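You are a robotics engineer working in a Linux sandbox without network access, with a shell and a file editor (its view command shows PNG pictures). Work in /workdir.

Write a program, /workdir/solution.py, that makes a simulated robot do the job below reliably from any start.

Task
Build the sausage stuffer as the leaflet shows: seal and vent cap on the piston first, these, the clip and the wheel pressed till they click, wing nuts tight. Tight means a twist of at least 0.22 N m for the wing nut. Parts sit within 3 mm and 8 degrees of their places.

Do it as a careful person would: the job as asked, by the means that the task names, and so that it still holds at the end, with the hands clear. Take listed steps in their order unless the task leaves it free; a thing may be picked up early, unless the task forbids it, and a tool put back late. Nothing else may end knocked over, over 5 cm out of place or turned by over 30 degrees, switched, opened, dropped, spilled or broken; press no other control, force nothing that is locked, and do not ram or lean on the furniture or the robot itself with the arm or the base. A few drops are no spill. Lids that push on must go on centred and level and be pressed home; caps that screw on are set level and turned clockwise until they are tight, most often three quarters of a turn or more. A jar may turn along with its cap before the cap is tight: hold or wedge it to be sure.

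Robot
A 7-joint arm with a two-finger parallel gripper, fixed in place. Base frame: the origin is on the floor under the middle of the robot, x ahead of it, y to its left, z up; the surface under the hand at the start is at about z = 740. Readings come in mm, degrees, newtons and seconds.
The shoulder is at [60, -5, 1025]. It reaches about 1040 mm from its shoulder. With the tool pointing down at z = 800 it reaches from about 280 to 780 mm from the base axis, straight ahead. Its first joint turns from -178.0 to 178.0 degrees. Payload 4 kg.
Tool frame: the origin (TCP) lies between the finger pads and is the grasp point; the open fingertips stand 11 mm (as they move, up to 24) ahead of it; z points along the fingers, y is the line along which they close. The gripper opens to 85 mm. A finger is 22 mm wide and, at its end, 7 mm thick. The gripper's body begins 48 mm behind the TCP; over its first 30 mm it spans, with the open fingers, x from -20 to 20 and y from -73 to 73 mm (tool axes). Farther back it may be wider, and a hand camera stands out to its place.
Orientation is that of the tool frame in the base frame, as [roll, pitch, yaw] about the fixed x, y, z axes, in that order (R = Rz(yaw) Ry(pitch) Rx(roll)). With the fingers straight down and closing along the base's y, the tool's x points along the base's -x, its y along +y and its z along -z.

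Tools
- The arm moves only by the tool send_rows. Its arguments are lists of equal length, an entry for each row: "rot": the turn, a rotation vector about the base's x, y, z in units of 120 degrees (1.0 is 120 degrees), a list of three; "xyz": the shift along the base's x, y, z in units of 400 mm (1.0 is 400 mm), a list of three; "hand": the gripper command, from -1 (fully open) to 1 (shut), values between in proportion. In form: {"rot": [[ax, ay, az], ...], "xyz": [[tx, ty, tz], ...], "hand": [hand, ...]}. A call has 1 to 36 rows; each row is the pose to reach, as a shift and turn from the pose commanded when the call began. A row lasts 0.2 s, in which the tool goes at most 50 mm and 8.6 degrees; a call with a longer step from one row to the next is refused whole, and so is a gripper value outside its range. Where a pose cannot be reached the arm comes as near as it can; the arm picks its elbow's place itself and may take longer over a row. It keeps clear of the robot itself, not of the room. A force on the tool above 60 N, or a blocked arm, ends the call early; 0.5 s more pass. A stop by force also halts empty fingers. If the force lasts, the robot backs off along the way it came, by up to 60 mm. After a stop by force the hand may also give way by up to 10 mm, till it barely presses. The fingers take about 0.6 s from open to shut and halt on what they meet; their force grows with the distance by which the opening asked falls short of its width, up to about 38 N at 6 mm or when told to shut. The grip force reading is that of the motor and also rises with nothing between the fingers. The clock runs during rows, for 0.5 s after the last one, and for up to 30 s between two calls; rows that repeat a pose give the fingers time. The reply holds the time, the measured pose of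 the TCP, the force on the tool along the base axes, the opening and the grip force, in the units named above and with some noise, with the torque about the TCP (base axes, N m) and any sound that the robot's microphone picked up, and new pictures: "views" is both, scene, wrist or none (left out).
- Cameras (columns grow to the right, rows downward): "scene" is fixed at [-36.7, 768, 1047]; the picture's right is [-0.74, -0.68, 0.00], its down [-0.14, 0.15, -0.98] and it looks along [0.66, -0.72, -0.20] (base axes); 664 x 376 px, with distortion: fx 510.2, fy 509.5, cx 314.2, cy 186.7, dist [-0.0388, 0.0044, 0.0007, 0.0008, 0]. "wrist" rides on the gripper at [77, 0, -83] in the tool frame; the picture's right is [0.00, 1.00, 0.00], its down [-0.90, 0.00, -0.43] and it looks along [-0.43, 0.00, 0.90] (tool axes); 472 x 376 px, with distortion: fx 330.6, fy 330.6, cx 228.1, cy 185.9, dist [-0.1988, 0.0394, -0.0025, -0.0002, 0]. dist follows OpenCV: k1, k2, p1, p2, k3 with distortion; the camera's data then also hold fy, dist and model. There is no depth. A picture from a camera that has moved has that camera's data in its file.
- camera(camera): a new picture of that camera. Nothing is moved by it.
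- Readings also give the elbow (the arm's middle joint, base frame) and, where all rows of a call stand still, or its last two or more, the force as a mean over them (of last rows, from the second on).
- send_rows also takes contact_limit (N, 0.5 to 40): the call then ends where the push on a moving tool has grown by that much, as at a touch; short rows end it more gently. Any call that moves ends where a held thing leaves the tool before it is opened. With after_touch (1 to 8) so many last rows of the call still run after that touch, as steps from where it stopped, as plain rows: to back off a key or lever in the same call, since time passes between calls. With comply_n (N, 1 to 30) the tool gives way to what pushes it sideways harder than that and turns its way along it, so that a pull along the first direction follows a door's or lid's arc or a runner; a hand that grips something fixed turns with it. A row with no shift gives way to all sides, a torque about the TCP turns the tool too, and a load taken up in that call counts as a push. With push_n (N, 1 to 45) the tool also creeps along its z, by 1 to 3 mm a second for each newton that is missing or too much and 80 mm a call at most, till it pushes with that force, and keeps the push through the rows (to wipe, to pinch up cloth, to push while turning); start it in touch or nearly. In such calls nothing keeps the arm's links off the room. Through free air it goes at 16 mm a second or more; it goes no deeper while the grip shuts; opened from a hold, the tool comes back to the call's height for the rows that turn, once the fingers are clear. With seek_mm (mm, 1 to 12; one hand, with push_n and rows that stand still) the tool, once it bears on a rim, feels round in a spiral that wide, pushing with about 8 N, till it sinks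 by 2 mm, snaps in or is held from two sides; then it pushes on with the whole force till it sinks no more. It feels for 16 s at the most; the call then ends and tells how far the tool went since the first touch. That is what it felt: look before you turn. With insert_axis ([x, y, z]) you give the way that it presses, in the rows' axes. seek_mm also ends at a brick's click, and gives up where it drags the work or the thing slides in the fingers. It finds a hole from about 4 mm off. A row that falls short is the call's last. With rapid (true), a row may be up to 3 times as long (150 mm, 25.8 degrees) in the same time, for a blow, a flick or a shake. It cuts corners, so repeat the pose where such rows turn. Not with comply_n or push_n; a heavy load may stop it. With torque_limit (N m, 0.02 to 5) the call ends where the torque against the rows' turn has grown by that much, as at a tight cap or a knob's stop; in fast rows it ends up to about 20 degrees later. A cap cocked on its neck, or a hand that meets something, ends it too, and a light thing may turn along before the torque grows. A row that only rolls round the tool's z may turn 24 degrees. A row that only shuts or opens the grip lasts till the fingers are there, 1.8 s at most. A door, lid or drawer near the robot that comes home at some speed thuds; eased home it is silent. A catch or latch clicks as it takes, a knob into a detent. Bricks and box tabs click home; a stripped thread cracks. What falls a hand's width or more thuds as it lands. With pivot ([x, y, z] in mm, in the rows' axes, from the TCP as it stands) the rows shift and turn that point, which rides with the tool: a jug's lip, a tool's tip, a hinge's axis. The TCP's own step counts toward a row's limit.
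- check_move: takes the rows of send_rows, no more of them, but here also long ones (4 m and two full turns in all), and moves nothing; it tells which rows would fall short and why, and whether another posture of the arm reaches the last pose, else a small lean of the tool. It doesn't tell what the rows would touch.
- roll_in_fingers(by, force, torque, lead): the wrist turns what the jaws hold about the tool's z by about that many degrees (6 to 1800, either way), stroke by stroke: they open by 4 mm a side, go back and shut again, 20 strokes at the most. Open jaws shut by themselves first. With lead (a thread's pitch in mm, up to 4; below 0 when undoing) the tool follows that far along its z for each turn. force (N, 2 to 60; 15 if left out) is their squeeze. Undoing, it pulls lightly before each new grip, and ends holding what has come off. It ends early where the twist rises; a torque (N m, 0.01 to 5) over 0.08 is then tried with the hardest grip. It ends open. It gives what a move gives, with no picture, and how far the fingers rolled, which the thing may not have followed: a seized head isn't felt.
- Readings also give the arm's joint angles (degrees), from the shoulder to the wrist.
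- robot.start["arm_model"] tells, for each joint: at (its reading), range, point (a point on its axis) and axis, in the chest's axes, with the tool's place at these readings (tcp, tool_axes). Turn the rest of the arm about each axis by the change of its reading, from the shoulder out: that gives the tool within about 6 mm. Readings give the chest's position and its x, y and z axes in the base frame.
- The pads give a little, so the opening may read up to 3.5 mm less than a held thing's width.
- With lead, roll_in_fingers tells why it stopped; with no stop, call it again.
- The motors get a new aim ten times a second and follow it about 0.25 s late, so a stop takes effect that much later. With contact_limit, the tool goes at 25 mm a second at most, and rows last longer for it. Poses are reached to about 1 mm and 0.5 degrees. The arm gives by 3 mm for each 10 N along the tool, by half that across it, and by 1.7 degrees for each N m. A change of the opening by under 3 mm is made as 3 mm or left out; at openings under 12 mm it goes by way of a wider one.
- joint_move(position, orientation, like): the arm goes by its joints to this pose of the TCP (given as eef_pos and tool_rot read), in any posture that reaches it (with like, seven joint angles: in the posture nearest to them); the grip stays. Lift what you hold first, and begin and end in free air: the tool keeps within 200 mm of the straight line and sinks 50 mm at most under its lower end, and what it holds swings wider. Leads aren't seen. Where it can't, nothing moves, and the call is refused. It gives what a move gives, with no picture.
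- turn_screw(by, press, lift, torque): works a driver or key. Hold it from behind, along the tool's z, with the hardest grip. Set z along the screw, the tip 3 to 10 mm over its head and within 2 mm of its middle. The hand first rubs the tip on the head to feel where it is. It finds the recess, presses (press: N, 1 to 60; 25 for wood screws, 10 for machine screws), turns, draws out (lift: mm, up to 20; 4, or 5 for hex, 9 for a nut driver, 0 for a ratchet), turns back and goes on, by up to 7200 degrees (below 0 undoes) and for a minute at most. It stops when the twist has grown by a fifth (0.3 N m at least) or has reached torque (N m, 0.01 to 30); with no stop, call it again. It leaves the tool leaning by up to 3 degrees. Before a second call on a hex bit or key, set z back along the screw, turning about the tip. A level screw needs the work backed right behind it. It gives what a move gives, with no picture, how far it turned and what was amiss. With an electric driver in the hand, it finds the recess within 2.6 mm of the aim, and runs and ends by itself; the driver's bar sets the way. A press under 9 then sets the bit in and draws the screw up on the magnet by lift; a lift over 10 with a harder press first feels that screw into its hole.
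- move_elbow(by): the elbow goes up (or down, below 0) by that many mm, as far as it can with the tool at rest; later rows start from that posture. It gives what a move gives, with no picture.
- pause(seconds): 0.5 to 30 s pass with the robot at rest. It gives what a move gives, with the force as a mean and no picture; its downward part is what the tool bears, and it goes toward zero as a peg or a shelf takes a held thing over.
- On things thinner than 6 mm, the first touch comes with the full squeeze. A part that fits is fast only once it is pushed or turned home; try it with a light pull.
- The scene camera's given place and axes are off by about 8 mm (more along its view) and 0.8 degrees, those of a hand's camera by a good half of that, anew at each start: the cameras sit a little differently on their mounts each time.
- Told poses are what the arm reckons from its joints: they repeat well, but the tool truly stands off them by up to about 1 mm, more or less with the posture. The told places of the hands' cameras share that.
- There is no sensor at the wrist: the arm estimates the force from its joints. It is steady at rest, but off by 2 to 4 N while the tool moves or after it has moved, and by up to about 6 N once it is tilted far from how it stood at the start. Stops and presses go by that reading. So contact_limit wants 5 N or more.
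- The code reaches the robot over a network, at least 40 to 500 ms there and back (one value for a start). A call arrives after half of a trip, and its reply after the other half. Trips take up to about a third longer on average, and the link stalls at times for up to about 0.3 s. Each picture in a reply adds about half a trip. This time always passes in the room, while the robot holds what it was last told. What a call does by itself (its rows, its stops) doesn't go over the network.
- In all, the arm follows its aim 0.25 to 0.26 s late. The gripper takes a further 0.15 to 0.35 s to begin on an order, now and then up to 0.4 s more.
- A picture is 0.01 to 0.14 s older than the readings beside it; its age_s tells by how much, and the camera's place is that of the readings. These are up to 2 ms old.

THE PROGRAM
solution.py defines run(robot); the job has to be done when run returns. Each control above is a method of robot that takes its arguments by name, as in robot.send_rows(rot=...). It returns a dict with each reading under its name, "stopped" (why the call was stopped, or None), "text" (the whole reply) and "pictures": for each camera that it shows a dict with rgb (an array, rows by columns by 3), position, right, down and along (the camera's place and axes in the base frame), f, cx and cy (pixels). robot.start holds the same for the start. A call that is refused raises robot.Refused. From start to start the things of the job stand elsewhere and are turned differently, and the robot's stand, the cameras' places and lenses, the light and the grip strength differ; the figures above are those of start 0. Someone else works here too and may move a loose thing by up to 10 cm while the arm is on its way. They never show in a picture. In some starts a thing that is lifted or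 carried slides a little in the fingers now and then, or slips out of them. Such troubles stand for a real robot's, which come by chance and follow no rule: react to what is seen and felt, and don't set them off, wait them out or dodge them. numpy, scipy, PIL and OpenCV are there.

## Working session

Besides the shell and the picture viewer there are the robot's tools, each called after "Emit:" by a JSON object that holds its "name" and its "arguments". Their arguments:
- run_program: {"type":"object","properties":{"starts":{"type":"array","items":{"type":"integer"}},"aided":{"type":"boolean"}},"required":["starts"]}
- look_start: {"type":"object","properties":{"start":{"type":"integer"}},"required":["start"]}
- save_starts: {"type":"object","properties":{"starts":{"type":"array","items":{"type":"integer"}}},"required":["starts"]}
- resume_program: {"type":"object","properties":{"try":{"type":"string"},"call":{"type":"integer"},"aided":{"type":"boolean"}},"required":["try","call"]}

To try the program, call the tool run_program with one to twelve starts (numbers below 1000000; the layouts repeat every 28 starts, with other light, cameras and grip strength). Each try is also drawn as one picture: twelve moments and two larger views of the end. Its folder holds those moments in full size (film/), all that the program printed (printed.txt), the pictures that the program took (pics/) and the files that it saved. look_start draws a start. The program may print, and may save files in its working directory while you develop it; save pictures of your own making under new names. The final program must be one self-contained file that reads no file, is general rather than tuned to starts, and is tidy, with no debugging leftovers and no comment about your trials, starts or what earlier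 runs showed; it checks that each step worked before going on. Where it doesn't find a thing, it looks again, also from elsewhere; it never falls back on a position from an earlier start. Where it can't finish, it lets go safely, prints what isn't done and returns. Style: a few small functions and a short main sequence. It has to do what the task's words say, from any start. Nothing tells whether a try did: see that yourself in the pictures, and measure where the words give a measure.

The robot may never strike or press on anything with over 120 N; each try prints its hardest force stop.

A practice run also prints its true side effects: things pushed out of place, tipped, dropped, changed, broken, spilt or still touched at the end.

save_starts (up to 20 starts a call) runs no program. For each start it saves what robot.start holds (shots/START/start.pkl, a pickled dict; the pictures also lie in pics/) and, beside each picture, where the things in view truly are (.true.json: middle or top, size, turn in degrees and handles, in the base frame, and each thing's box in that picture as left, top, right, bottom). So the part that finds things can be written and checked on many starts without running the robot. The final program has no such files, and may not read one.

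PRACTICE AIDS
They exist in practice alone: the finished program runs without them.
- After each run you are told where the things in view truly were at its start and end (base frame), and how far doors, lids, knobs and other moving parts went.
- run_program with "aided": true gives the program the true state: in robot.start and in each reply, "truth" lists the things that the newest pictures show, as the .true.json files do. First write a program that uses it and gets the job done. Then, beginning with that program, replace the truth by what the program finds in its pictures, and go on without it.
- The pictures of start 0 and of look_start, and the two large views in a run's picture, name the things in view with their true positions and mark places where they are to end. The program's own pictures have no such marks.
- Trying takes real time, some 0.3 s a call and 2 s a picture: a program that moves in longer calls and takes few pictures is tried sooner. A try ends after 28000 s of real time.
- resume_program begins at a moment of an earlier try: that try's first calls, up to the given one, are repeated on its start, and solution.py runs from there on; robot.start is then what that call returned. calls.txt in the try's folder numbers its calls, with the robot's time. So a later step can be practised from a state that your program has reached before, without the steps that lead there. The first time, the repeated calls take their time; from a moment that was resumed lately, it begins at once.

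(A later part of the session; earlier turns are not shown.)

```bash
cd /workdir; cat dev/show.sh; dev/show.sh 061_start114 80 330 | cut -c1-200 | head -120
```

```text
#!/bin/sh
# show.sh run from to [width]: the log between two call numbers, shortened
awk -v a=$2 -v b=$3 '$1>=a && $1<=b' /workdir/runs/$1/log.txt | sed 's/\(locate [a-z ]*[0-9]* [^ ]*\) [0-9.+ ]*/\1 /; s/  */ /g; s/stopped in row/STOP/; s/: the force on the tool changed.*//; s/est-true/e/g' | cut -c1-${4:-165}
 84 204 CARRY seal checks 2 from [439.1 439.7 766.9 | 179.7 -49.9 26.7] to [669.7 -26.3 945.9 | 180.0 -49.9 -24.6] q (55 54 -12 120 -44 -51 15) (27 30 23 113 -75 -16
 86 206 align seal d (0.4 0.5 -0.7 -1.3 -2.9 0.0) m 0.69 [665.7 -59.1 918.8 | 1.6 -2.7 -54.6] e (0.5 0.0 0.5) yaw -55/103 tilt 3
 86 206 SIGHT seal px 1.6 old e (0.4 -0.6 1.2) yaw -55/103 tilt 3 fit e (0.6 -0.0 1.2) yaw -55/103 tilt 3
 86 206 align piston d (-0.7 -0.1 0.0 0.0 0.0 -0.0) m 0.56 [664.7 -60.3 740.0 | 0.0 0.0 -69.6] e (-0.3 0.7 0.0) yaw -70/-70 tilt 0
 87 209 . [668.5 -26.5 801.7 | 180.0 -49.9 -24.6] F (0.3 -1.5 2.9) Tz 0.20 gap 0.0 STOP 5: the held thing left the tool; th 
 87 209 TROUBLE it slipped out of the fingers gap 0.0
 87 209 recover
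 88 211 mount seal 1
 88 211 right piston
 88 211 find piston
 93 222 locate piston 0.59+0.67 [665.7 -60.3 740.0 | 0.0 0.0 -2.5] e (0.7 0.7 0.0) yaw -2/-70 tilt 0
 105 246 align piston d (-0.0 0.0 0.0 0.0 0.0 0.0) m 0.68 [665.7 -60.3 740.0 | 0.0 0.0 -2.5] e (0.7 0.7 0.0) yaw -2/-70 tilt 0
 105 246 align piston d (-0.2 -0.2 0.0 0.0 0.0 0.0) m 0.64 [665.5 -60.5 740.0 | 0.0 0.0 -2.5] e (0.5 0.5 0.0) yaw -2/-70 tilt 0
 105 246 align piston d (-0.2 -0.1 0.0 0.0 0.0 0.0) m 0.64 [665.5 -60.4 740.0 | 0.0 0.0 -2.5] e (0.5 0.6 0.0) yaw -2/-70 tilt 0
 105 246 align piston d (0.0 -0.0 0.0 0.0 0.0 -0.6) m 0.67 [665.7 -60.3 740.0 | 0.0 0.0 -69.1] e (0.7 0.7 0.0) yaw -69/-70 tilt 0
 105 246 confirm seal [0.0 0.0 9.0 | 0.0 0.0 15.0]
 106 246 align seal d (-0.5 0.2 -6.3 0.1 0.2 -0.9) m 0.46 [665.3 -60.1 751.2 | -0.1 0.2 -55.0] e (-11.7 -2.1 -2.0) yaw -55/94 tilt 24
 111 258 align seal d (-0.8 0.7 -1.8 -0.0 -0.3 0.1) m 0.53 [665.0 -59.6 755.7 | 0.2 -0.2 -54.0] e (-12.1 -1.6 2.4) yaw -54/94 tilt 24
 116 268 align seal d (0.4 -0.3 -2.2 -0.1 -0.0 0.2) m 0.39 [666.1 -60.6 755.3 | -0.0 -0.1 -53.9] e (-10.9 -2.6 2.1) yaw -54/94 tilt 24
 116 268 -> 
 116 268 fit seal
 116 268 fetch seal
 116 268 right piston
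 116 268 find piston
 121 278 locate piston 0.60+0.70 [665.5 -60.1 740.0 | 0.0 0.0 -2.0] e (0.5 0.9 0.0) yaw -2/-70 tilt 0
 133 302 align piston d (-0.0 0.0 0.0 0.0 0.0 0.0) m 0.69 [665.5 -60.1 740.0 | 0.0 0.0 -2.0] e (0.5 0.9 0.0) yaw -2/-70 tilt 0
 133 302 align piston d (0.1 -0.3 0.0 0.0 0.0 0.0) m 0.63 [665.6 -60.4 740.0 | 0.0 0.0 -2.0] e (0.6 0.6 0.0) yaw -2/-70 tilt 0
 133 302 align piston d (0.4 -0.3 0.0 0.0 0.0 0.0) m 0.65 [665.8 -60.5 740.0 | 0.0 0.0 -2.0] e (0.8 0.5 0.0) yaw -2/-70 tilt 0
 133 302 align piston d (0.0 -0.0 0.0 0.0 0.0 -1.5) m 0.68 [665.5 -60.1 740.0 | 0.0 0.0 -69.5] e (0.5 0.9 0.0) yaw -70/-70 tilt 0
 133 302 right seal
 133 302 find seal
 138 313 locate seal 0.59+0.36/0.79 /0.25 0.36 0.36+0.22/0.31 0.34 0.34+0.24/0.28 [675.4 -58.4 753.3 | -4.3 23.0 1.7] e (0.3 0.0 -0.4) yaw 2/94 tilt 24
 153 345 locate seal 0.59+0.41/0.74 /0.29 0.36 0.36+0.19/0.29 0.34 0.34+0.21/0.28 [675.1 -58.3 755.3 | -8.5 22.5 -9.2] e (0.0 0.1 1.6) yaw -9/94 tilt 24
 153 345 shelve seal
 153 345 clear seal
 153 345 find piston
 158 358 locate piston 0.38 [665.7 -60.2 740.0 | 0.0 0.0 -70.4] e (0.7 0.8 0.0) yaw -70/-70 tilt 0
 170 383 align piston d (-0.0 -0.0 0.0 0.0 0.0 0.0) m 0.76 [665.7 -60.2 740.0 | 0.0 0.0 -70.4] e (0.7 0.8 0.0) yaw -70/-70 tilt 0
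 170 383 align piston d (-0.1 -0.6 0.0 0.0 0.0 0.0) m 0.75 [665.6 -60.9 740.0 | 0.0 0.0 -70.4] e (0.6 0.1 0.0) yaw -70/-70 tilt 0
 170 383 align piston d (0.4 -0.2 0.0 0.0 0.0 0.0) m 0.68 [666.1 -60.4 740.0 | 0.0 0.0 -70.4] e (1.1 0.6 0.0) yaw -70/-70 tilt 0
 170 383 align piston d (0.0 -0.0 0.0 0.0 0.0 0.0) m 0.74 [665.7 -60.2 740.0 | 0.0 0.0 -70.4] e (0.7 0.8 0.0) yaw -70/-70 tilt 0
 170 383 shelve piston
 170 383 pick piston grip(12)
 170 383 take piston grip(12)
 177 398 align piston d (0.0 -0.2 0.0 0.0 0.0 0.0) m 0.77 [665.7 -60.4 740.0 | 0.0 0.0 -70.3] e (0.7 0.6 0.0) yaw -70/-70 tilt 0
 181 407 TOOK gap 12.0 of 11.6 [663.3 -60.1 890.3 | 179.8 -15.1 -10.2] (-0.3 -0.0 0.2 -0.0 -0.1 0.0)
 181 407 set_down [630.0 60.0 740.0 | 0.0 0.0 -60.0]
 185 413 CARRY piston checks 1 from [663.3 -60.1 890.3 | 179.8 -15.1 -10.2] to [627.5 60.0 904.3 | 180.0 -15.1 0.0] q (-4 38 2 84 1 43 -5) (7 33 -1 91 4 41 -9) elbow
 185 413 lower 17
 186 416 . [627.8 60.6 890.3 | 179.7 -15.1 0.4] F (1.3 -0.6 -0.8) Tz -0.02 gap 12.0 STOP 10
 187 417 release
 189 421 find seal
 194 429 locate seal 0.27 /0.78 0.15 0.12 0.51+0.27/0.26 0.51+0.28/0.28 0.35 0.35+0.25/0.50 0.32 0.32+0.20/0.39 [639.9 64.6 754.7 | -4.9 23.6 10.2] e (-0.3 0.3 1.0) 
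 210 468 locate seal 0.27 /0.78 0.15 0.12 0.51+0.17/0.30 0.51+0.17/0.27 0.35 0.35+0.19/0.79 0.32 0.32+0.19/0.28 [639.8 64.5 755.2 | 19.1 -14.5 148.6] e (-0.5 0.3 1.5
 210 468 shelve seal
 210 468 clear seal
 210 468 find piston
 215 480 locate piston 0.55+0.20 [630.4 60.8 740.0 | 0.0 0.0 -59.1] e (0.4 0.8 0.0) yaw -59/-59 tilt 0
 227 504 align piston d (0.0 -0.0 0.0 0.0 0.0 0.0) m 0.77 [630.4 60.8 740.0 | 0.0 0.0 -59.1] e (0.4 0.8 0.0) yaw -59/-59 tilt 0
 227 504 align piston d (0.2 -0.2 0.0 0.0 0.0 0.0) m 0.72 [630.6 60.6 740.0 | 0.0 0.0 -59.1] e (0.6 0.6 0.0) yaw -59/-59 tilt 0
 227 504 align piston d (0.2 -0.1 0.0 0.0 0.0 0.0) m 0.68 [630.6 60.6 740.0 | 0.0 0.0 -59.1] e (0.6 0.6 0.0) yaw -59/-59 tilt 0
 227 504 align piston d (0.0 0.0 0.0 0.0 0.0 0.0) m 0.73 [630.4 60.8 740.0 | 0.0 0.0 -59.0] e (0.4 0.8 0.0) yaw -59/-59 tilt 0
 227 504 shelve piston
 227 504 pick piston grip(12)
 227 504 take piston grip(12)
 234 521 align piston d (0.4 0.0 0.0 0.0 0.0 0.0) m 0.72 [630.7 60.8 740.0 | 0.0 0.0 -59.0] e (0.7 0.8 0.0) yaw -59/-59 tilt 0
 237 528 TOOK gap 12.0 of 11.6 [628.3 60.8 890.2 | -180.0 -15.1 0.8] (-0.3 0.0 0.1 -0.0 -0.1 -0.0)
 237 528 set_down [662.0 -52.0 740.0 | 0.0 0.0 -60.0]
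 241 534 CARRY piston checks 1 from [628.3 60.8 890.2 | -180.0 -15.1 0.8] to [659.6 -52.0 904.2 | 180.0 -15.1 0.0] q (7 34 0 92 2 39 -7) (-6 37 -1 84 -1 45 6) elbow 
 241 534 lower 17
 242 537 . [659.2 -53.3 889.8 | -179.9 -15.1 -0.2] F (-0.1 -0.3 2.8) Tz -0.13 gap 12.0 
 243 538 release
 245 542 find seal
 250 550 locate seal 0.36 /0.80 0.18 0.16 0.61+0.23/0.34 0.61+0.22/0.31 0.43+0.21/0.28 0.41+0.26/0.24 [670.8 -49.7 753.5 | -11.8 20.2 -9.6] e (0.6 -0.1 -0.2) yaw -10
 266 588 locate seal 0.36 /0.77 0.18 0.16 0.61+0.19/0.30 0.61+0.20/0.29 0.43+0.20/0.24 0.41+0.20/0.27 [670.3 -49.3 755.2 | -7.4 22.8 2.4] e (0.1 0.4 1.6) yaw 2/104 t
 266 588 shelve seal
 266 588 clear seal
 266 588 find piston
 271 602 locate piston 0.40+0.77 [661.0 -53.1 740.0 | 0.0 0.0 -57.8] e (-0.0 -0.1 0.0) yaw -58/-60 tilt 0
 283 626 align piston d (0.0 -0.0 0.0 0.0 0.0 0.0) m 0.77 [661.0 -53.1 740.0 | 0.0 0.0 -57.8] e (-0.0 -0.1 0.0) yaw -58/-60 tilt 0
 283 626 align piston d (0.0 0.1 0.0 0.0 0.0 0.0) m 0.75 [661.0 -53.0 740.0 | 0.0 0.0 -57.8] e (0.0 0.0 0.0) yaw -58/-60 tilt 0
 283 626 align piston d (0.3 0.1 0.0 0.0 0.0 0.0) m 0.69 [661.3 -53.0 740.0 | 0.0 0.0 -57.8] e (0.3 -0.0 0.0) yaw -58/-60 tilt 0
 283 626 align piston d (0.0 -0.0 0.0 0.0 0.0 0.7) m 0.75 [661.0 -53.1 740.0 | 0.0 0.0 -60.1] e (0.0 -0.1 0.0) yaw -60/-60 tilt 0
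 283 626 shelve piston
 283 626 pick piston grip(12)
 283 626 take piston grip(12)
 290 642 align piston d (0.0 0.2 0.0 0.0 0.0 0.0) m 0.73 [661.1 -52.9 740.0 | 0.0 0.0 -60.1] e (0.1 0.1 0.0) yaw -60/-60 tilt 0
 302 661 TOOK gap 12.0 of 11.6 [658.3 -53.5 889.5 | 179.9 -15.0 -0.1] (0.4 0.0 -0.4 0.0 0.0 -0.0)
 302 661 set_down [630.0 60.0 740.0 | 0.0 0.0 -60.0]
 306 667 CARRY piston checks 1 from [658.3 -53.5 889.5 | 179.9 -15.0 -0.1] to [627.2 60.0 903.5 | 180.0 -15.0 0.0] q (-6 38 0 85 -2 42 8) (8 33 2 91 0 42 -7) elbow 1
 306 667 lower 17
 307 670 . [627.7 60.9 889.6 | -179.6 -15.0 -0.2] F (0.4 -0.9 3.5) Tz 0.02 gap 12.0 
 308 671 release
 310 675 find seal
 315 683 locate seal 0.16 /0.26 0.58+0.20/0.23 0.39 0.39+0.23/0.37 0.33 0.33+0.31/0.45 NOT FOUND
 319 689 locate seal 0.32 /0.82 0.17 0.14 0.58+0.26/0.36 0.58+0.25/0.34 0.49+0.42/0.33 0.47+0.39/0.42 [640.0 67.7 748.7 | -5.7 21.4 3.1] e (-0.3 2.3 -4.9) yaw 3/104 
```

```bash
cd /workdir; dev/show.sh 061_start114 330 1700 | grep -v "align piston\|find piston\|take piston\|pick piston\|lower\|release\|CARRY\|locate piston" | cut -c1-190 | awk '$1>=930' | head -130; ls runs/061_start114 | head -20
```

```text
 935 1991 locate seal 0.37 /0.75 0.19 0.15 0.59+0.20/0.30 0.59+0.19/0.29 0.45+0.19/0.24 0.42+0.23/0.31 [671.1 -48.8 755.2 | -12.4 20.6 -10.5] e (-0.1 -0.1 1.5) yaw -
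 935 1991 shelve seal
 935 1991 clear seal
 952 2030 shelve piston
 965 2056 TOOK gap 12.0 of 11.6 [660.0 -52.4 889.8 | 179.8 -14.7 1.0] (0.6 0.0 -0.1 0.0 0.3 0.0)
 965 2056 set_down [630.0 60.0 740.0 | 0.0 0.0 -60.0]
 970 2065 . [627.9 60.4 889.6 | -179.9 -14.8 -0.1] F (-1.3 -1.1 3.9) Tz 0.00 gap 12.0 
 973 2070 find seal
 978 2078 locate seal 0.17 /0.25 0.56+0.19/0.24 0.40 0.40+0.17/0.19 0.33 0.33+0.29/0.41 NOT FOUND
 982 2084 locate seal 0.33 /0.79 0.15 0.14 0.57+0.31/0.34 0.57+0.31/0.30 0.43+0.43/0.54 0.39 0.39+0.38/0.44 [639.4 65.9 751.0 | -11.4 20.8 -10.9] e (0.2 1.5 -2.7) ya
 997 2118 locate seal 0.33 /0.76 0.15 0.14 0.57+0.18/0.33 0.57+0.18/0.29 0.43+0.39/0.51 0.39 0.39+0.36/0.37 [639.0 64.6 755.0 | -9.3 22.0 -3.8] e (-0.2 0.3 1.3) yaw 
 997 2118 shelve seal
 997 2118 clear seal
1015 2158 shelve piston
1027 2185 TOOK gap 12.0 of 11.6 [627.2 60.9 890.0 | 179.7 -14.7 -0.1] (0.7 0.0 0.2 0.0 0.3 -0.0)
1027 2185 set_down [662.0 -52.0 740.0 | 0.0 0.0 -60.0]
1032 2194 . [659.7 -51.4 890.3 | -179.8 -14.4 0.3] F (-0.4 -1.8 -0.1) Tz -0.01 gap 12.0 STOP 10
1035 2199 TROUBLE the seal keeps lying the wrong way gap 22.1
1035 2199 recover
1037 2202 mount seal 3
1037 2202 right piston
1053 2234 fit seal
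1053 2234 fetch seal
1053 2234 right piston
1070 2270 right seal
1070 2270 find seal
1075 2281 locate seal 0.37 /0.79 0.19 0.15 0.62+0.13/0.35 0.62+0.14/0.31 0.45+0.22/0.27 0.45+0.24/0.38 [672.1 -47.2 753.3 | -10.3 20.7 -5.6] e (-0.2 -0.5 -0.3) yaw -
1091 2319 locate seal 0.37 /0.75 0.19 0.15 0.62+0.18/0.30 0.62+0.19/0.34 0.45+0.23/0.32 0.45+0.18/0.24 [671.6 -46.6 755.1 | -8.5 22.2 -0.6] e (-0.6 0.1 1.5) yaw -1/1
1091 2319 shelve seal
1091 2319 clear seal
1108 2357 shelve piston
1122 2386 TOOK gap 12.0 of 11.6 [659.5 -49.7 890.1 | 180.0 -15.1 0.6] (0.1 0.0 0.1 -0.0 -0.1 -0.0)
1122 2386 set_down [630.0 60.0 740.0 | 0.0 0.0 -60.0]
1127 2394 . [627.4 60.0 890.0 | 179.9 -15.2 0.0] F (-1.0 -2.9 3.5) Tz 0.02 gap 12.0 
1130 2399 find seal
1135 2407 locate seal 0.20 /0.27 0.53+0.20/0.23 0.35 0.35+0.23/0.27 0.34 0.34+0.34/0.42 NOT FOUND
1139 2414 locate seal 0.34 /0.78 0.15 0.14 0.56+0.26/0.29 0.56+0.26/0.29 0.36 0.36+0.32/0.32 0.35 0.35+0.43/0.29 [638.8 65.3 749.5 | -7.0 21.2 0.3] e (-0.5 1.9 -4.1)
1154 2448 locate seal 0.34 /0.76 0.15 0.14 0.56+0.17/0.31 0.56+0.16/0.28 0.36 0.36+0.23/0.77 0.35 0.35+0.23/0.26 [642.3 65.1 763.8 | -170.4 -21.7 175.6] e (-0.5 0.4 
1154 2448 shelve seal
1154 2448 pick seal grip(71)
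1154 2448 take seal grip(71)
1158 2463 align seal d (-0.0 -0.4 0.0 -0.0 -0.0 3.0) m 0.64 [642.2 64.7 763.8 | 160.9 -14.2 -102.2] e (-0.5 -0.0 1.4) yaw -102/102 tilt 24
1161 2470 TOOK gap 70.8 of 70.6 [645.6 60.5 776.8 | -154.7 -42.3 55.3] (0.0 -0.0 -0.0 0.0 -0.2 -0.0)
1161 2470 set_down [658.8 -64.8 774.1 | 0.0 -75.0 135.0]
1163 2473 . [644.6 60.3 958.6 | -154.8 -42.2 55.3] F (1.1 -1.9 -1.2) Tz -0.10 gap 42.8 STOP 6: the held thing left the tool; th 
1163 2473 TROUBLE it slipped out of the fingers gap 42.8
1163 2473 recover
1164 2474 mount seal 4
1164 2474 right piston
1182 2513 fit seal
1182 2513 fetch seal
1182 2513 right piston
1201 2557 right seal
1201 2557 find seal
1207 2572 locate seal 0.55+0.37/0.50 /0.27 0.35 0.35+0.16/0.22 0.31 0.31+0.26/0.25 [619.1 74.1 749.6 | 9.6 4.2 6.7] e (0.6 -0.6 -3.8) yaw 7/57 tilt 24
1223 2608 locate seal 0.55+0.41/0.75 /0.31 0.35 0.35+0.18/0.19 0.31 0.31+0.20/0.27 [620.3 72.8 754.9 | -16.9 -16.4 -5.9] e (0.1 0.3 1.3) yaw -6/57 tilt 24
1223 2608 shelve seal
1223 2608 clear seal
1241 2649 shelve piston
1256 2680 TOOK gap 12.0 of 11.6 [626.8 60.1 890.6 | -179.8 -14.5 -1.1] (0.8 0.0 0.8 -0.0 0.5 0.0)
1256 2680 set_down [646.0 -36.0 740.0 | 0.0 0.0 -60.0]
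1261 2689 . [644.0 -37.1 890.6 | 179.6 -14.5 -0.2] F (0.6 -0.4 -1.6) Tz 0.00 gap 12.0 STOP 10
1264 2694 find seal
1269 2701 locate seal 0.38 /0.79 0.18 0.16 0.37 0.37+0.40/0.32 0.36 0.36+0.18/0.17 0.33 0.33+0.28/0.53 [637.5 -25.4 754.5 | -16.7 -13.7 1.8] e (0.4 -0.0 0.9) yaw 2/5
1285 2740 locate seal 0.38 /0.74 0.18 0.16 0.37 0.37+0.22/0.28 0.36 0.36+0.19/0.31 0.33 0.33+0.18/0.32 [637.4 -25.5 754.6 | -18.9 -13.0 4.1] e (0.3 -0.1 0.9) yaw 4/5
1285 2740 shelve seal
1285 2740 clear seal
1302 2777 shelve piston
1316 2805 TOOK gap 11.5 of 11.6 [643.3 -37.6 890.8 | 180.0 -15.1 -3.6] (-0.0 0.0 0.8 0.0 -0.1 -0.0)
1316 2805 set_down [678.0 -132.0 740.0 | 0.0 0.0 -120.0]
1321 2814 . [675.3 -131.7 890.6 | 180.0 -15.4 -15.3] F (2.0 -0.9 1.7) Tz -0.07 gap 11.5 
1324 2819 find seal
1329 2828 locate seal 0.40 /0.79 0.21 0.16 0.35 0.35+0.23/0.29 0.34 0.34+0.23/0.71 0.34 0.34+0.20/0.24 [671.9 -117.1 754.7 | -15.4 -8.5 -5.8] e (0.3 0.2 1.3) yaw -6/
1344 2862 locate seal 0.40 /0.73 0.21 0.16 0.35 0.35+0.13/0.27 0.34 0.34+0.20/0.27 0.34 0.34+0.18/0.21 [672.1 -117.9 754.8 | -22.2 -6.9 7.6] e (0.4 -0.2 1.2) yaw 8/4
1344 2862 shelve seal
1344 2862 clear seal
1360 2900 shelve piston
1372 2926 TOOK gap 12.0 of 11.6 [675.2 -131.6 890.2 | -179.6 -15.2 -12.1] (-0.6 0.0 0.0 -0.0 -0.2 -0.0)
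1372 2926 set_down [614.0 -4.0 740.0 | 0.0 0.0 -60.0]
1377 2935 . [612.2 -4.8 890.1 | -179.8 -15.4 0.4] F (-1.0 -0.5 3.4) Tz 0.02 gap 12.0 
1380 2940 find seal
1385 2948 locate seal 0.30 /0.55 0.20 0.15 0.53+0.39/0.58 0.53+0.39/0.45 0.51+0.35/0.36 0.51+0.35/0.37 0.34 0.34+0.19/0.37 [615.3 -202.2 801.8 | -173.1 -47.8 -139.6]
1399 2981 locate seal 0.30 /0.41 0.20 0.15 0.53+0.31/0.41 0.53+0.31/0.31 0.51+0.27/0.43 0.51+0.27/0.34 0.34 0.34+0.18/0.35 [609.1 -220.4 775.5 | 178.1 -30.4 -137.0] 
1399 2981 shelve seal
1399 2981 TROUBLE the seal cannot be gripped gap 84.9
1399 2981 recover
1400 2988 mount seal 5
1400 2988 right piston
1417 3022 fit seal
1417 3022 fetch seal
1417 3022 right piston
1436 3066 right seal
1436 3066 find seal
1443 3084 locate seal 0.17 /0.43 0.39 0.39+0.38/0.44 0.38 0.38+0.38/0.41 [633.1 -200.6 775.3 | 46.0 -90.0 0.0] e (24.8 -214.0 17.3) yaw 46/57 tilt 23
1456 3115 locate seal 0.17 /0.32 0.39 0.39+0.27/0.40 0.38 0.38+0.30/0.36 NOT FOUND
1461 3126 locate seal 0.20 /0.53 0.48+0.54/0.51 0.46+0.48/0.53 [631.1 -249.2 775.3 | 142.5 -90.0 0.0] e (29.9 -262.1 17.3) yaw 142/57 tilt 23
1473 3156 locate seal 0.20 /0.38 0.48+0.32/0.41 0.46+0.35/0.39 NOT FOUND
1473 3156 sweep -2.636
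1503 3206 locate barrel 0.74+0.86 [623.5 477.0 740.0 | 0.0 0.0 -167.8] 
1503 3206 locate crosshead 0.83+0.85 [477.6 76.3 740.0 | 0.0 0.0 -19.8] 
1503 3206 locate seal 0.43+0.63/0.81 [605.9 8.8 754.5 | -16.7 -15.4 -5.4] 
1503 3206 locate wheel 0.87+0.72 [550.4 -94.2 740.0 | 0.0 0.0 -103.5] 
1503 3206 locate nozzle 0.75+0.85 [463.2 316.2 755.7 | 8.0 0.0 -60.2] 
1503 3206 locate clip 0.83+0.70 [345.1 501.2 740.0 | 0.0 0.0 -9.1] 
1503 3206 locate vent cap 0.87+0.74 [352.7 61.5 746.3 | 87.4 -90.0 0.0] 
1503 3206 locate wing nut0 0.78+0.72 [395.1 -57.0 740.0 | 0.0 0.0 76.5] 
1503 3206 locate wing nut1 0.78+0.72 [341.0 222.2 740.0 | 0.0 0.0 45.3] 
1507 3233 locate seal 0.59+0.53/0.63 /0.24 0.32 0.32+0.21/0.24 0.30 0.30+0.34/0.31 [604.4 9.0 740.0 | 0.0 0.0 5.9] e (-0.6 -1.0 -13.2) yaw 6/57 tilt 23
1523 3271 locate seal 0.59+0.48/0.76 /0.26 0.32 0.32+0.19/0.28 0.30 0.30+0.20/0.28 [606.0 8.5 754.6 | -16.7 -15.7 -5.7] e (-0.1 0.0 1.0) yaw -6/57 tilt 23
1523 3271 shelve seal
1523 3271 clear seal
1541 3313 shelve piston
1557 3345 TOOK gap 11.5 of 11.6 [612.2 -3.7 889.4 | -179.7 -15.1 -6.8] (-0.2 0.0 -0.7 0.0 -0.1 -0.0)
1557 3345 set_down [662.0 -100.0 740.0 | 0.0 0.0 -135.0]
1562 3354 . [660.1 -99.1 889.6 | -179.9 -14.8 -15.0] F (-0.4 -0.5 3.8) Tz 0.12 gap 11.5 
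1565 3359 find seal
1570 3367 locate seal 0.39 /0.80 0.18 0.16 0.37 0.37+0.25/0.27 0.35 0.35+0.24/0.23 0.34 0.34+0.26/0.66 [655.0 -85.3 754.8 | -16.3 -9.7 -2.2] e (0.3 0.1 1.3) yaw -2/4
1585 3401 locate seal 0.39 /0.77 0.18 0.16 0.37 0.37+0.19/0.30 0.35 0.35+0.17/0.17 0.34 0.34+0.20/0.26 [655.3 -85.9 754.4 | -19.5 -11.5 0.6] e (0.4 -0.3 0.8) yaw 1/4
1585 3401 shelve seal
1585 3401 clear seal
1602 3441 shelve piston
1618 3472 TOOK gap 12.0 of 11.6 [660.2 -98.6 890.5 | -179.9 -14.7 -6.8] (0.5 0.0 0.6 -0.0 0.3 0.0)
1618 3472 set_down [630.0 28.0 740.0 | 0.0 0.0 -60.0]
1623 3481 . [628.5 28.5 890.4 | -179.8 -14.9 0.3] F (0.1 -1.0 1.7) Tz -0.10 gap 12.0 
1626 3486 find seal
1631 3494 locate seal 0.13 /0.38 0.35 0.35+0.26/0.33 0.26 0.26+0.29/0.44 NOT FOUND
1635 3500 locate seal 0.30 /0.79 0.14 0.49+0.53/0.52 0.48+0.43/0.55 0.46+0.44/0.55 [621.5 43.2 750.5 | -20.0 -8.6 13.2] e (0.5 1.6 -3.1) yaw 13/55 tilt 24
1650 3538 locate seal 0.30 /0.76 0.14 0.49+0.40/0.41 0.48+0.37/0.35 0.46+0.36/0.34 [621.6 41.4 754.5 | -20.9 -10.5 9.6] e (0.5 -0.0 0.8) yaw 10/55 tilt 24
1650 3538 shelve seal
1650 3538 clear seal
calls.txt
film
film.png
log.txt
meta.pkl
pics
printed.txt
solution.py
state_0000.pkl
state_0049.pkl
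state_1870.pkl
state_2075.pkl
state_2127.pkl
state_2169.pkl
state_2205.pkl
state_2265.pkl
state_2295.pkl
state_2411.pkl
v0053_piston.jpg
v0065_piston.jpg
```

```bash
cd /workdir; python3 dev/sheet.py 061_start114 133 160 3 && echo ok; cat dev/sheet.py
```

```text
ok
# sheet.py RUN from to [cols]: the program's pictures between two numbers on one sheet
import sys,glob,cv2,numpy as np,os
run,a,b=sys.argv[1],int(sys.argv[2]),int(sys.argv[3]); cols=int(sys.argv[4]) if len(sys.argv)>4 else 4
fs=sorted((int(os.path.basename(f).split('_')[0]),f) for f in glob.glob('/workdir/runs/%s/pics/*wrist.png'%run))
ims=[]
for n,f in fs:
    if a<=n<=b:
        im=cv2.imread(f); s=1500/cols/im.shape[1]
        if s<1: im=cv2.resize(im,None,fx=s,fy=s,interpolation=cv2.INTER_AREA)
        cv2.putText(im,str(n),(4,18),0,.6,(0,255,255),2); ims.append(im)
while len(ims)%cols: ims.append(0*ims[0])
cv2.imwrite('/tmp/sheet.jpg',np.vstack([np.hstack(ims[i:i+cols]) for i in range(0,len(ims),cols)]),[cv2.IMWRITE_JPEG_QUALITY,88])
```

View /tmp/sheet.jpg

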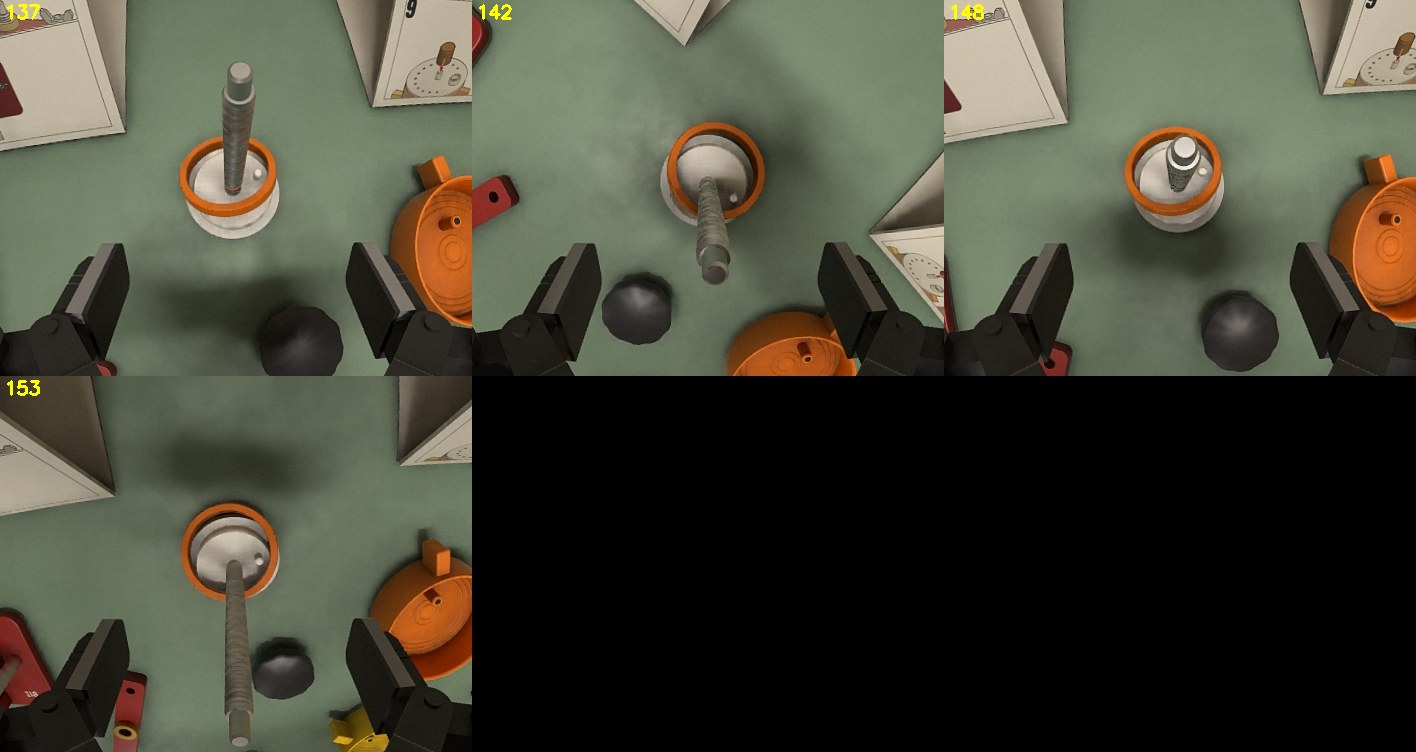

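```bash
cd /workdir; dev/show.sh 061_start114 1650 1900 | grep -v "align piston\|find piston\|take piston\|pick piston\|lower\|release\|CARRY\|locate piston" | cut -c1-190 | head -70; cat src/f_plan.py
```

```text
1650 3538 locate seal 0.30 /0.76 0.14 0.49+0.40/0.41 0.48+0.37/0.35 0.46+0.36/0.34 [621.6 41.4 754.5 | -20.9 -10.5 9.6] e (0.5 -0.0 0.8) yaw 10/55 tilt 24
1650 3538 shelve seal
1650 3538 clear seal
1668 3578 shelve piston
1682 3608 TOOK gap 12.0 of 11.6 [627.4 29.3 890.1 | 179.8 -15.2 1.0] (-0.7 0.0 -0.1 0.0 -0.2 -0.0)
1682 3608 set_down [662.0 -68.0 740.0 | 0.0 0.0 -60.0]
1687 3617 . [660.7 -68.6 889.8 | 179.9 -15.4 0.0] F (-0.5 0.4 -0.8) Tz -0.09 gap 12.0 STOP 10
1690 3622 find seal
1695 3630 locate seal 0.39 /0.74 0.18 0.16 0.40 0.40+0.28/0.30 0.36 0.36+0.23/0.21 0.34 0.34+0.29/0.60 [654.9 -55.4 755.0 | -16.6 -5.5 6.8] e (0.3 0.9 1.6) yaw 7/54 
1711 3667 locate seal 0.39 /0.73 0.18 0.16 0.40 0.40+0.21/0.28 0.36 0.36+0.19/0.26 0.34 0.34+0.18/0.36 [655.5 -56.0 754.6 | -19.7 -11.7 4.2] e (0.5 0.5 1.0) yaw 4/54
1711 3667 shelve seal
1711 3667 clear seal
1728 3705 shelve piston
1740 3731 TOOK gap 12.0 of 11.6 [661.1 -69.1 890.0 | 179.9 -14.9 -3.6] (0.2 0.0 0.0 0.0 0.1 0.0)
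1740 3731 set_down [630.0 60.0 740.0 | 0.0 0.0 -60.0]
1745 3740 . [628.1 60.6 890.1 | 179.9 -15.1 0.2] F (-0.8 -0.8 -0.1) Tz -0.04 gap 12.0 STOP 10
1748 3745 find seal
1753 3753 locate seal 0.16 /0.29 0.36 0.36+0.23/0.31 0.29 0.29+0.18/0.48 NOT FOUND
1757 3760 locate seal 0.27 /0.37 0.26 0.26+0.54/0.79 0.15 0.68+0.45/0.39 0.68+0.45/0.36 0.41+0.25/0.46 0.39 0.39+0.32/0.44 [621.3 74.8 749.5 | -16.2 -13.7 -1.6] e (0
1772 3794 locate seal 0.27 /0.40 0.26 0.26+0.44/0.73 0.15 0.68+0.45/0.36 0.68+0.44/0.48 0.41+0.25/0.54 0.39 0.39+0.28/0.48 [621.6 72.9 755.0 | -17.6 -15.4 -1.8] e (0
1772 3794 shelve seal
1772 3794 pick seal grip(5)
1772 3794 take seal grip(5)
1780 3816 align seal d (-0.8 0.7 0.0 0.0 0.0 -4.0) m 0.71 [620.9 73.6 755.0 | -17.6 -15.4 -5.8] e (-0.2 1.2 1.3) yaw -6/58 tilt 23
1789 3831 TOOK gap 5.5 of 5.4 [586.3 63.3 779.3 | 159.2 -70.8 -19.9] (0.5 0.0 0.3 -0.0 0.2 -0.0)
1789 3831 set_down [662.0 -68.0 740.0 | 0.0 0.0 0.0]
1794 3841 . [636.7 -90.6 769.3 | -179.9 -49.6 -30.3] F (-1.6 -1.9 1.6) Tz 0.27 gap 5.5 STOP 9
1797 3846 find seal
1803 3859 locate seal 0.79+0.80/0.83 /0.18 0.37 0.37+0.15/0.28 0.36 0.36+0.19/0.32 [662.5 -68.1 740.0 | 0.0 0.0 0.7] e (0.5 -0.1 -0.2) yaw 1/67 tilt 0
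1818 3890 locate seal 0.79+0.78/0.80 /0.19 0.37 0.37+0.13/0.21 0.36 0.36+0.14/0.21 [662.5 -68.1 740.0 | 0.0 0.0 1.2] e (0.5 -0.1 -0.2) yaw 1/67 tilt 0
1818 3890 pick seal grip(5)
1818 3890 take seal grip(5)
1826 3912 align seal d (-0.0 0.2 0.0 0.0 0.0 -0.0) m 0.73 [662.5 -67.9 740.0 | 0.0 0.0 1.2] e (0.5 0.1 -0.2) yaw 1/67 tilt 0
1835 3927 TOOK gap 5.5 of 5.4 [638.4 -91.1 766.3 | 179.6 -50.1 -28.5] (0.0 0.0 -0.7 -0.0 -0.1 0.0)
1835 3927 insert seal [0.0 0.0 9.0 | 0.0 0.0 60.0]
1841 3935 align seal d (-0.1 0.0 -6.8 -0.6 -0.2 0.1) m 0.75 [629.9 60.3 912.0 | -0.5 -0.2 0.1] e (-0.1 0.3 -1.3) yaw 0/68 tilt 2
1841 3935 SIGHT seal px 5.9 old e (0.0 0.2 5.5) yaw -0/68 tilt 2 fit e (-0.1 0.3 -1.3) yaw 0/68 tilt 2
1843 3938 align seal d (-0.1 0.1 -0.0 0.0 -0.1 -0.0) m 0.64 [630.5 61.1 773.5 | -0.2 -0.1 -0.0] e (0.5 0.1 -1.7) yaw -0/67 tilt 2
1843 3938 SIGHT seal px 0.2 old e (0.6 0.0 -1.7) yaw -0/67 tilt 2 fit e (0.6 0.0 -1.7) yaw -0/67 tilt 2
1846 3945 . [605.6 37.2 786.0 | -179.1 -49.3 -31.3] F (-0.7 -1.2 2.1) Tz 0.20 gap 5.5 
1846 3945 bear 3 (-0.5 -2.0 1.2)
1847 3946 . [605.6 37.3 784.8 | -179.2 -49.3 -31.3] F (-1.0 -1.2 1.2) Tz 0.12 gap 5.5 
1848 3948 . [605.7 37.2 783.3 | -179.1 -49.4 -31.4] F (-0.6 -2.4 2.9) Tz 0.37 gap 5.5 
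1848 3948 IN seal (0.1 -0.2 1.4 0.2 0.1 -0.0)
1851 3953 confirm seal [0.0 0.0 9.0 | 0.0 0.0 60.0]
1852 3953 align seal d (-0.8 0.3 -7.6 -0.0 -0.0 -0.7) m 0.80 [629.7 61.0 749.9 | -0.0 -0.0 -1.3] e (0.7 0.0 -0.3) yaw -1/68 tilt 0
1852 3953 -> 1
1852 3953 tamp seal
1864 3973 . [620.8 64.1 779.4 | 179.6 -56.0 -12.4] F (-0.5 -2.8 2.8) Tz 0.36 gap 59.6 STOP 7
1864 3973 bear 34 (-0.8 -0.4 1.4)
1865 3975 . [620.9 64.1 779.1 | 179.8 -56.4 -12.5] F (-1.6 -2.6 8.6) Tz 0.55 gap 59.6 
1866 3976 . [621.4 64.3 779.0 | 179.8 -56.7 -12.6] F (-3.6 -2.7 14.9) Tz 0.50 gap 60.0 
1867 3978 . [621.6 64.1 778.7 | -179.8 -57.1 -12.9] F (-5.5 -1.9 21.6) Tz 0.40 gap 60.0 
1868 3980 . [621.0 64.0 777.7 | -179.9 -57.4 -12.8] F (-6.1 -1.4 26.3) Tz 0.38 gap 60.0 snap 
1869 3981 . [617.6 61.9 798.0 | 179.5 -54.4 -12.0] F (0.2 -1.0 0.4) Tz 0.09 gap 52.4 STOP 2: the held thing left the tool; th 
1870 3982 ===== fit the vent cap cpu 272
1870 3982 mount vent cap 0
1870 3982 fit vent cap
1870 3982 fetch vent cap
1870 3982 right piston
1889 4023 right vent cap
1889 4023 find vent cap
1895 4040 locate vent cap 0.81+0.62 [351.0 61.1 746.3 | 96.3 -90.0 0.0] e (-0.1 0.2 0.3) yaw 96/95 tilt 88
# ---------------------------------------------------------------- room to move

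BLOCKED = 100                            # the cost of each loose part that is in the way
HEADROOM = 20                            # how far above other things a part is carried
SLACK = 16                               # how much wider than a part the fingers come down on it


def cells(points):
    return tuple(np.clip((points[:, :2] - CORNER).round().astype(int), 0, np.subtract(CELLS, 1)).T)


class Room:
    """Height maps of the table with things on it, one with a tight margin and one with a wide one."""

    def __init__(self, clutter, things, movable):
        heights, owners = clutter.copy(), np.uint8(clutter > TABLE) * 255
        for part, (mesh, pose) in things.items():
            points = put(pose, mesh.surface(1.5))
            np.maximum.at(heights, cells(points), np.float32(points[:, 2]))
            owners[cells(points)] = KIT.index(part) if part in movable else 255
        margin = cv2.getStructuringElement(cv2.MORPH_ELLIPSE, (7, 7))
        self.tight, self.owners = cv2.dilate(heights, margin), cv2.dilate(owners, margin)
        self.wide, self.known = cv2.dilate(heights, np.ones((25, 25))), {}

    def hits(self, points):
        """The movable parts that lie at or above the points; None stands for anything else."""
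        owners = self.owners[cells(points)][points[:, 2] < self.tight[cells(points)]]
        return [KIT[k] if 0 < k < len(KIT) else None for k in np.unique(owners)]

    def cost(self, pose, opening, load=None):
        """How awkward it is to bring the hand straight down to the pose; infinite if it cannot be done."""
        key = opening, (pose.round(2) + 0).tobytes()
            self.known[key] = np.inf
            if (worst := strain(pose, cruising(pose, load))) < 1:
                points = reach_of(pose, opening)
                if None not in (hits := self.hits(points)):
                    near = (points[:, 2] < self.wide[cells(points)] + 8).sum()
                    self.known[key] = worst ** 6 + np.sqrt(near) / 30 + BLOCKED * len(hits)

    def gripping(self, part, pose, grips, slack=SLACK):
        """The cost of each grip on the part at that pose."""
        return np.array([self.cost(pose @ grip.pose, grip.width + slack, put(inv(grip.pose), part.mesh.bounds))
                         + grip.cost + 3 * abs(pose[2] @ grip.pose[:, 1]) for grip in grips])

    def seating(self, part, host):
        """The cost of each way round (rows) and grip (columns) of seating the part on its host at that pose."""
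        costs = np.array([self.gripping(part, up(host, part.short) @ seat, part.grips, 10) for seat in seats(part)])
        return costs + (self.tamping(part, host).min() if part.short else 0)

    def tamping(self, part, host):
        return self.gripping(part, up(host, 4) @ part.seat, part.tamps, 0)

    def turning(self, fall, pose):
        return self.gripping(fall.part, pose, fall.turns).min()

    def skim(self, corners, start, turn, points):
        """Poses, a row apart, that lead from the start by way of the corners, making that turn
        and keeping the points, which ride with the tool, just above all things."""
        marks = np.r_[0, np.cumsum(norm(np.diff(corners, axis=0), axis=1))]
        shares = np.linspace(0, 1, int(max(marks[-1] / 20, norm(turn) / 5)) + 2)
        shifts = np.transpose([np.interp(shares * marks[-1], marks, axis) for axis in (corners - corners[0]).T])
        poses = [moved(start, np.r_[shift, 0, turn * share]) for shift, share in zip(shifts, shares)]
        lifts = [(self.wide[cells(at)] - at[:, 2]).max() + HEADROOM for at in (put(pose, points) for pose in poses)]
        apart = abs(np.subtract.outer(*[np.arange(len(poses))] * 2))
        return [up(*pair) for pair in zip(poses, (lifts - 25 * (apart - 1).clip(0)).max(1))]

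    def routes(self, start, goal, fingers, load):
        """Ways to carry the load (points in the tool frame) to the goal; first those that keep low and off the table's edge."""
        step, inland = change(start, goal), cv2.distanceTransform(np.uint8(self.wide >= TABLE), cv2.DIST_L2, 5)
        corners = start[:2, 3] + np.outer((0, 0.5, 1), step[:2])
        aside = np.outer((0, 1, 0), spin(heading(*step))[:2, 1])
        turns = [step[3:]] + [step[3:] * (1 - 360 / norm(step[3:]))] * bool(norm(step[3:]) > 45)

        def risk(poses):
            loads = (put(pose, load) for pose in poses)
            return sum(at[:, 2].min() - TABLE + 40 + 3 * max(0, 60 - inland[cells(at)].min()) for at in loads)
        return sorted((self.skim(corners + aside * detour, start, turn, np.vstack([fingers, load]))
                       for turn in turns for detour in range(-280, 281, 70)), key=risk)

    def spots(self, part, rest, near, shunned):
        """Free places for the part in that rest, the best first: near one point and away from another."""
        points = plane(0)[::8, ::8].reshape(-1, 3)
        clearance = cv2.distanceTransform(np.uint8(self.tight == TABLE), cv2.DIST_L2, 5)[cells(points)]
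        slack = np.minimum(clearance, norm(points - shunned, axis=1) - 110)
        slack -= norm(put(rest, part.mesh.corners)[:, :2], axis=1).max()
        merit = np.minimum(slack, 45) - abs(norm((points - SHOULDER)[:, :2], axis=1) - 530) / 5 - norm(points - near, axis=1) / 15
        merit[slack < 8] = -np.inf
        while np.isfinite(merit.max()):
            yield (point := points[merit.argmax()])
            merit[norm(points - point, axis=1) < 45] = -np.inf


def reach_of(pose, opening):
    """Points all over the hand at that pose."""
    return put(pose, gripper(round(min(opening, OPEN))).surface(6))


def seats(part):
    return [part.seat @ spin(way) for way in part.ways]


def cheapest(options, costs, complaint):
    if not np.isfinite(costs).any():
        raise Trouble(complaint)
    return options[np.argmin(costs)]


def viewpoint(room, target, distance, yaw, tilt):
    """A pose from which the hand camera faces the target, as near to the wish as there is room for."""
    wishes = product(range(-135, 181, 45), range(-75, 76, 25), range(-50, 51, 10), (0, 40, 90, 200))
    for roll, turn, lean, back in sorted(wishes, key=lambda wish: norm(np.divide(wish, (130, 25, 8, 50)))):
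        view = frame(target) @ hand(heading(*target - SHOULDER) + yaw + turn, tilt + lean)
        pose = view @ twist(np.r_[0, 0, 0, LENS_AXIS * roll]) @ frame(-LENS - LENS_AXIS * (distance + back))
        if room.cost(up(pose, -15), OPEN) < 1 and strain(pose, pose) < 1:
            return pose
    raise Trouble('there is no room to look')


def within_reach(stand):
    """The stand's pose, drawn toward the robot until the hand can work straight down on it."""
    offsets = (put(stand, [(0, 0, 0), (62, 0, 0), (-62, 0, 0)]) - SHOULDER) * (1, 1, 0)
    excess = (norm(offsets, axis=1) - (635, 665, 665)).max()
    return frame(-offsets[0] / norm(offsets[0]) * (excess + 5)) @ stand if excess > 0 else stand
```

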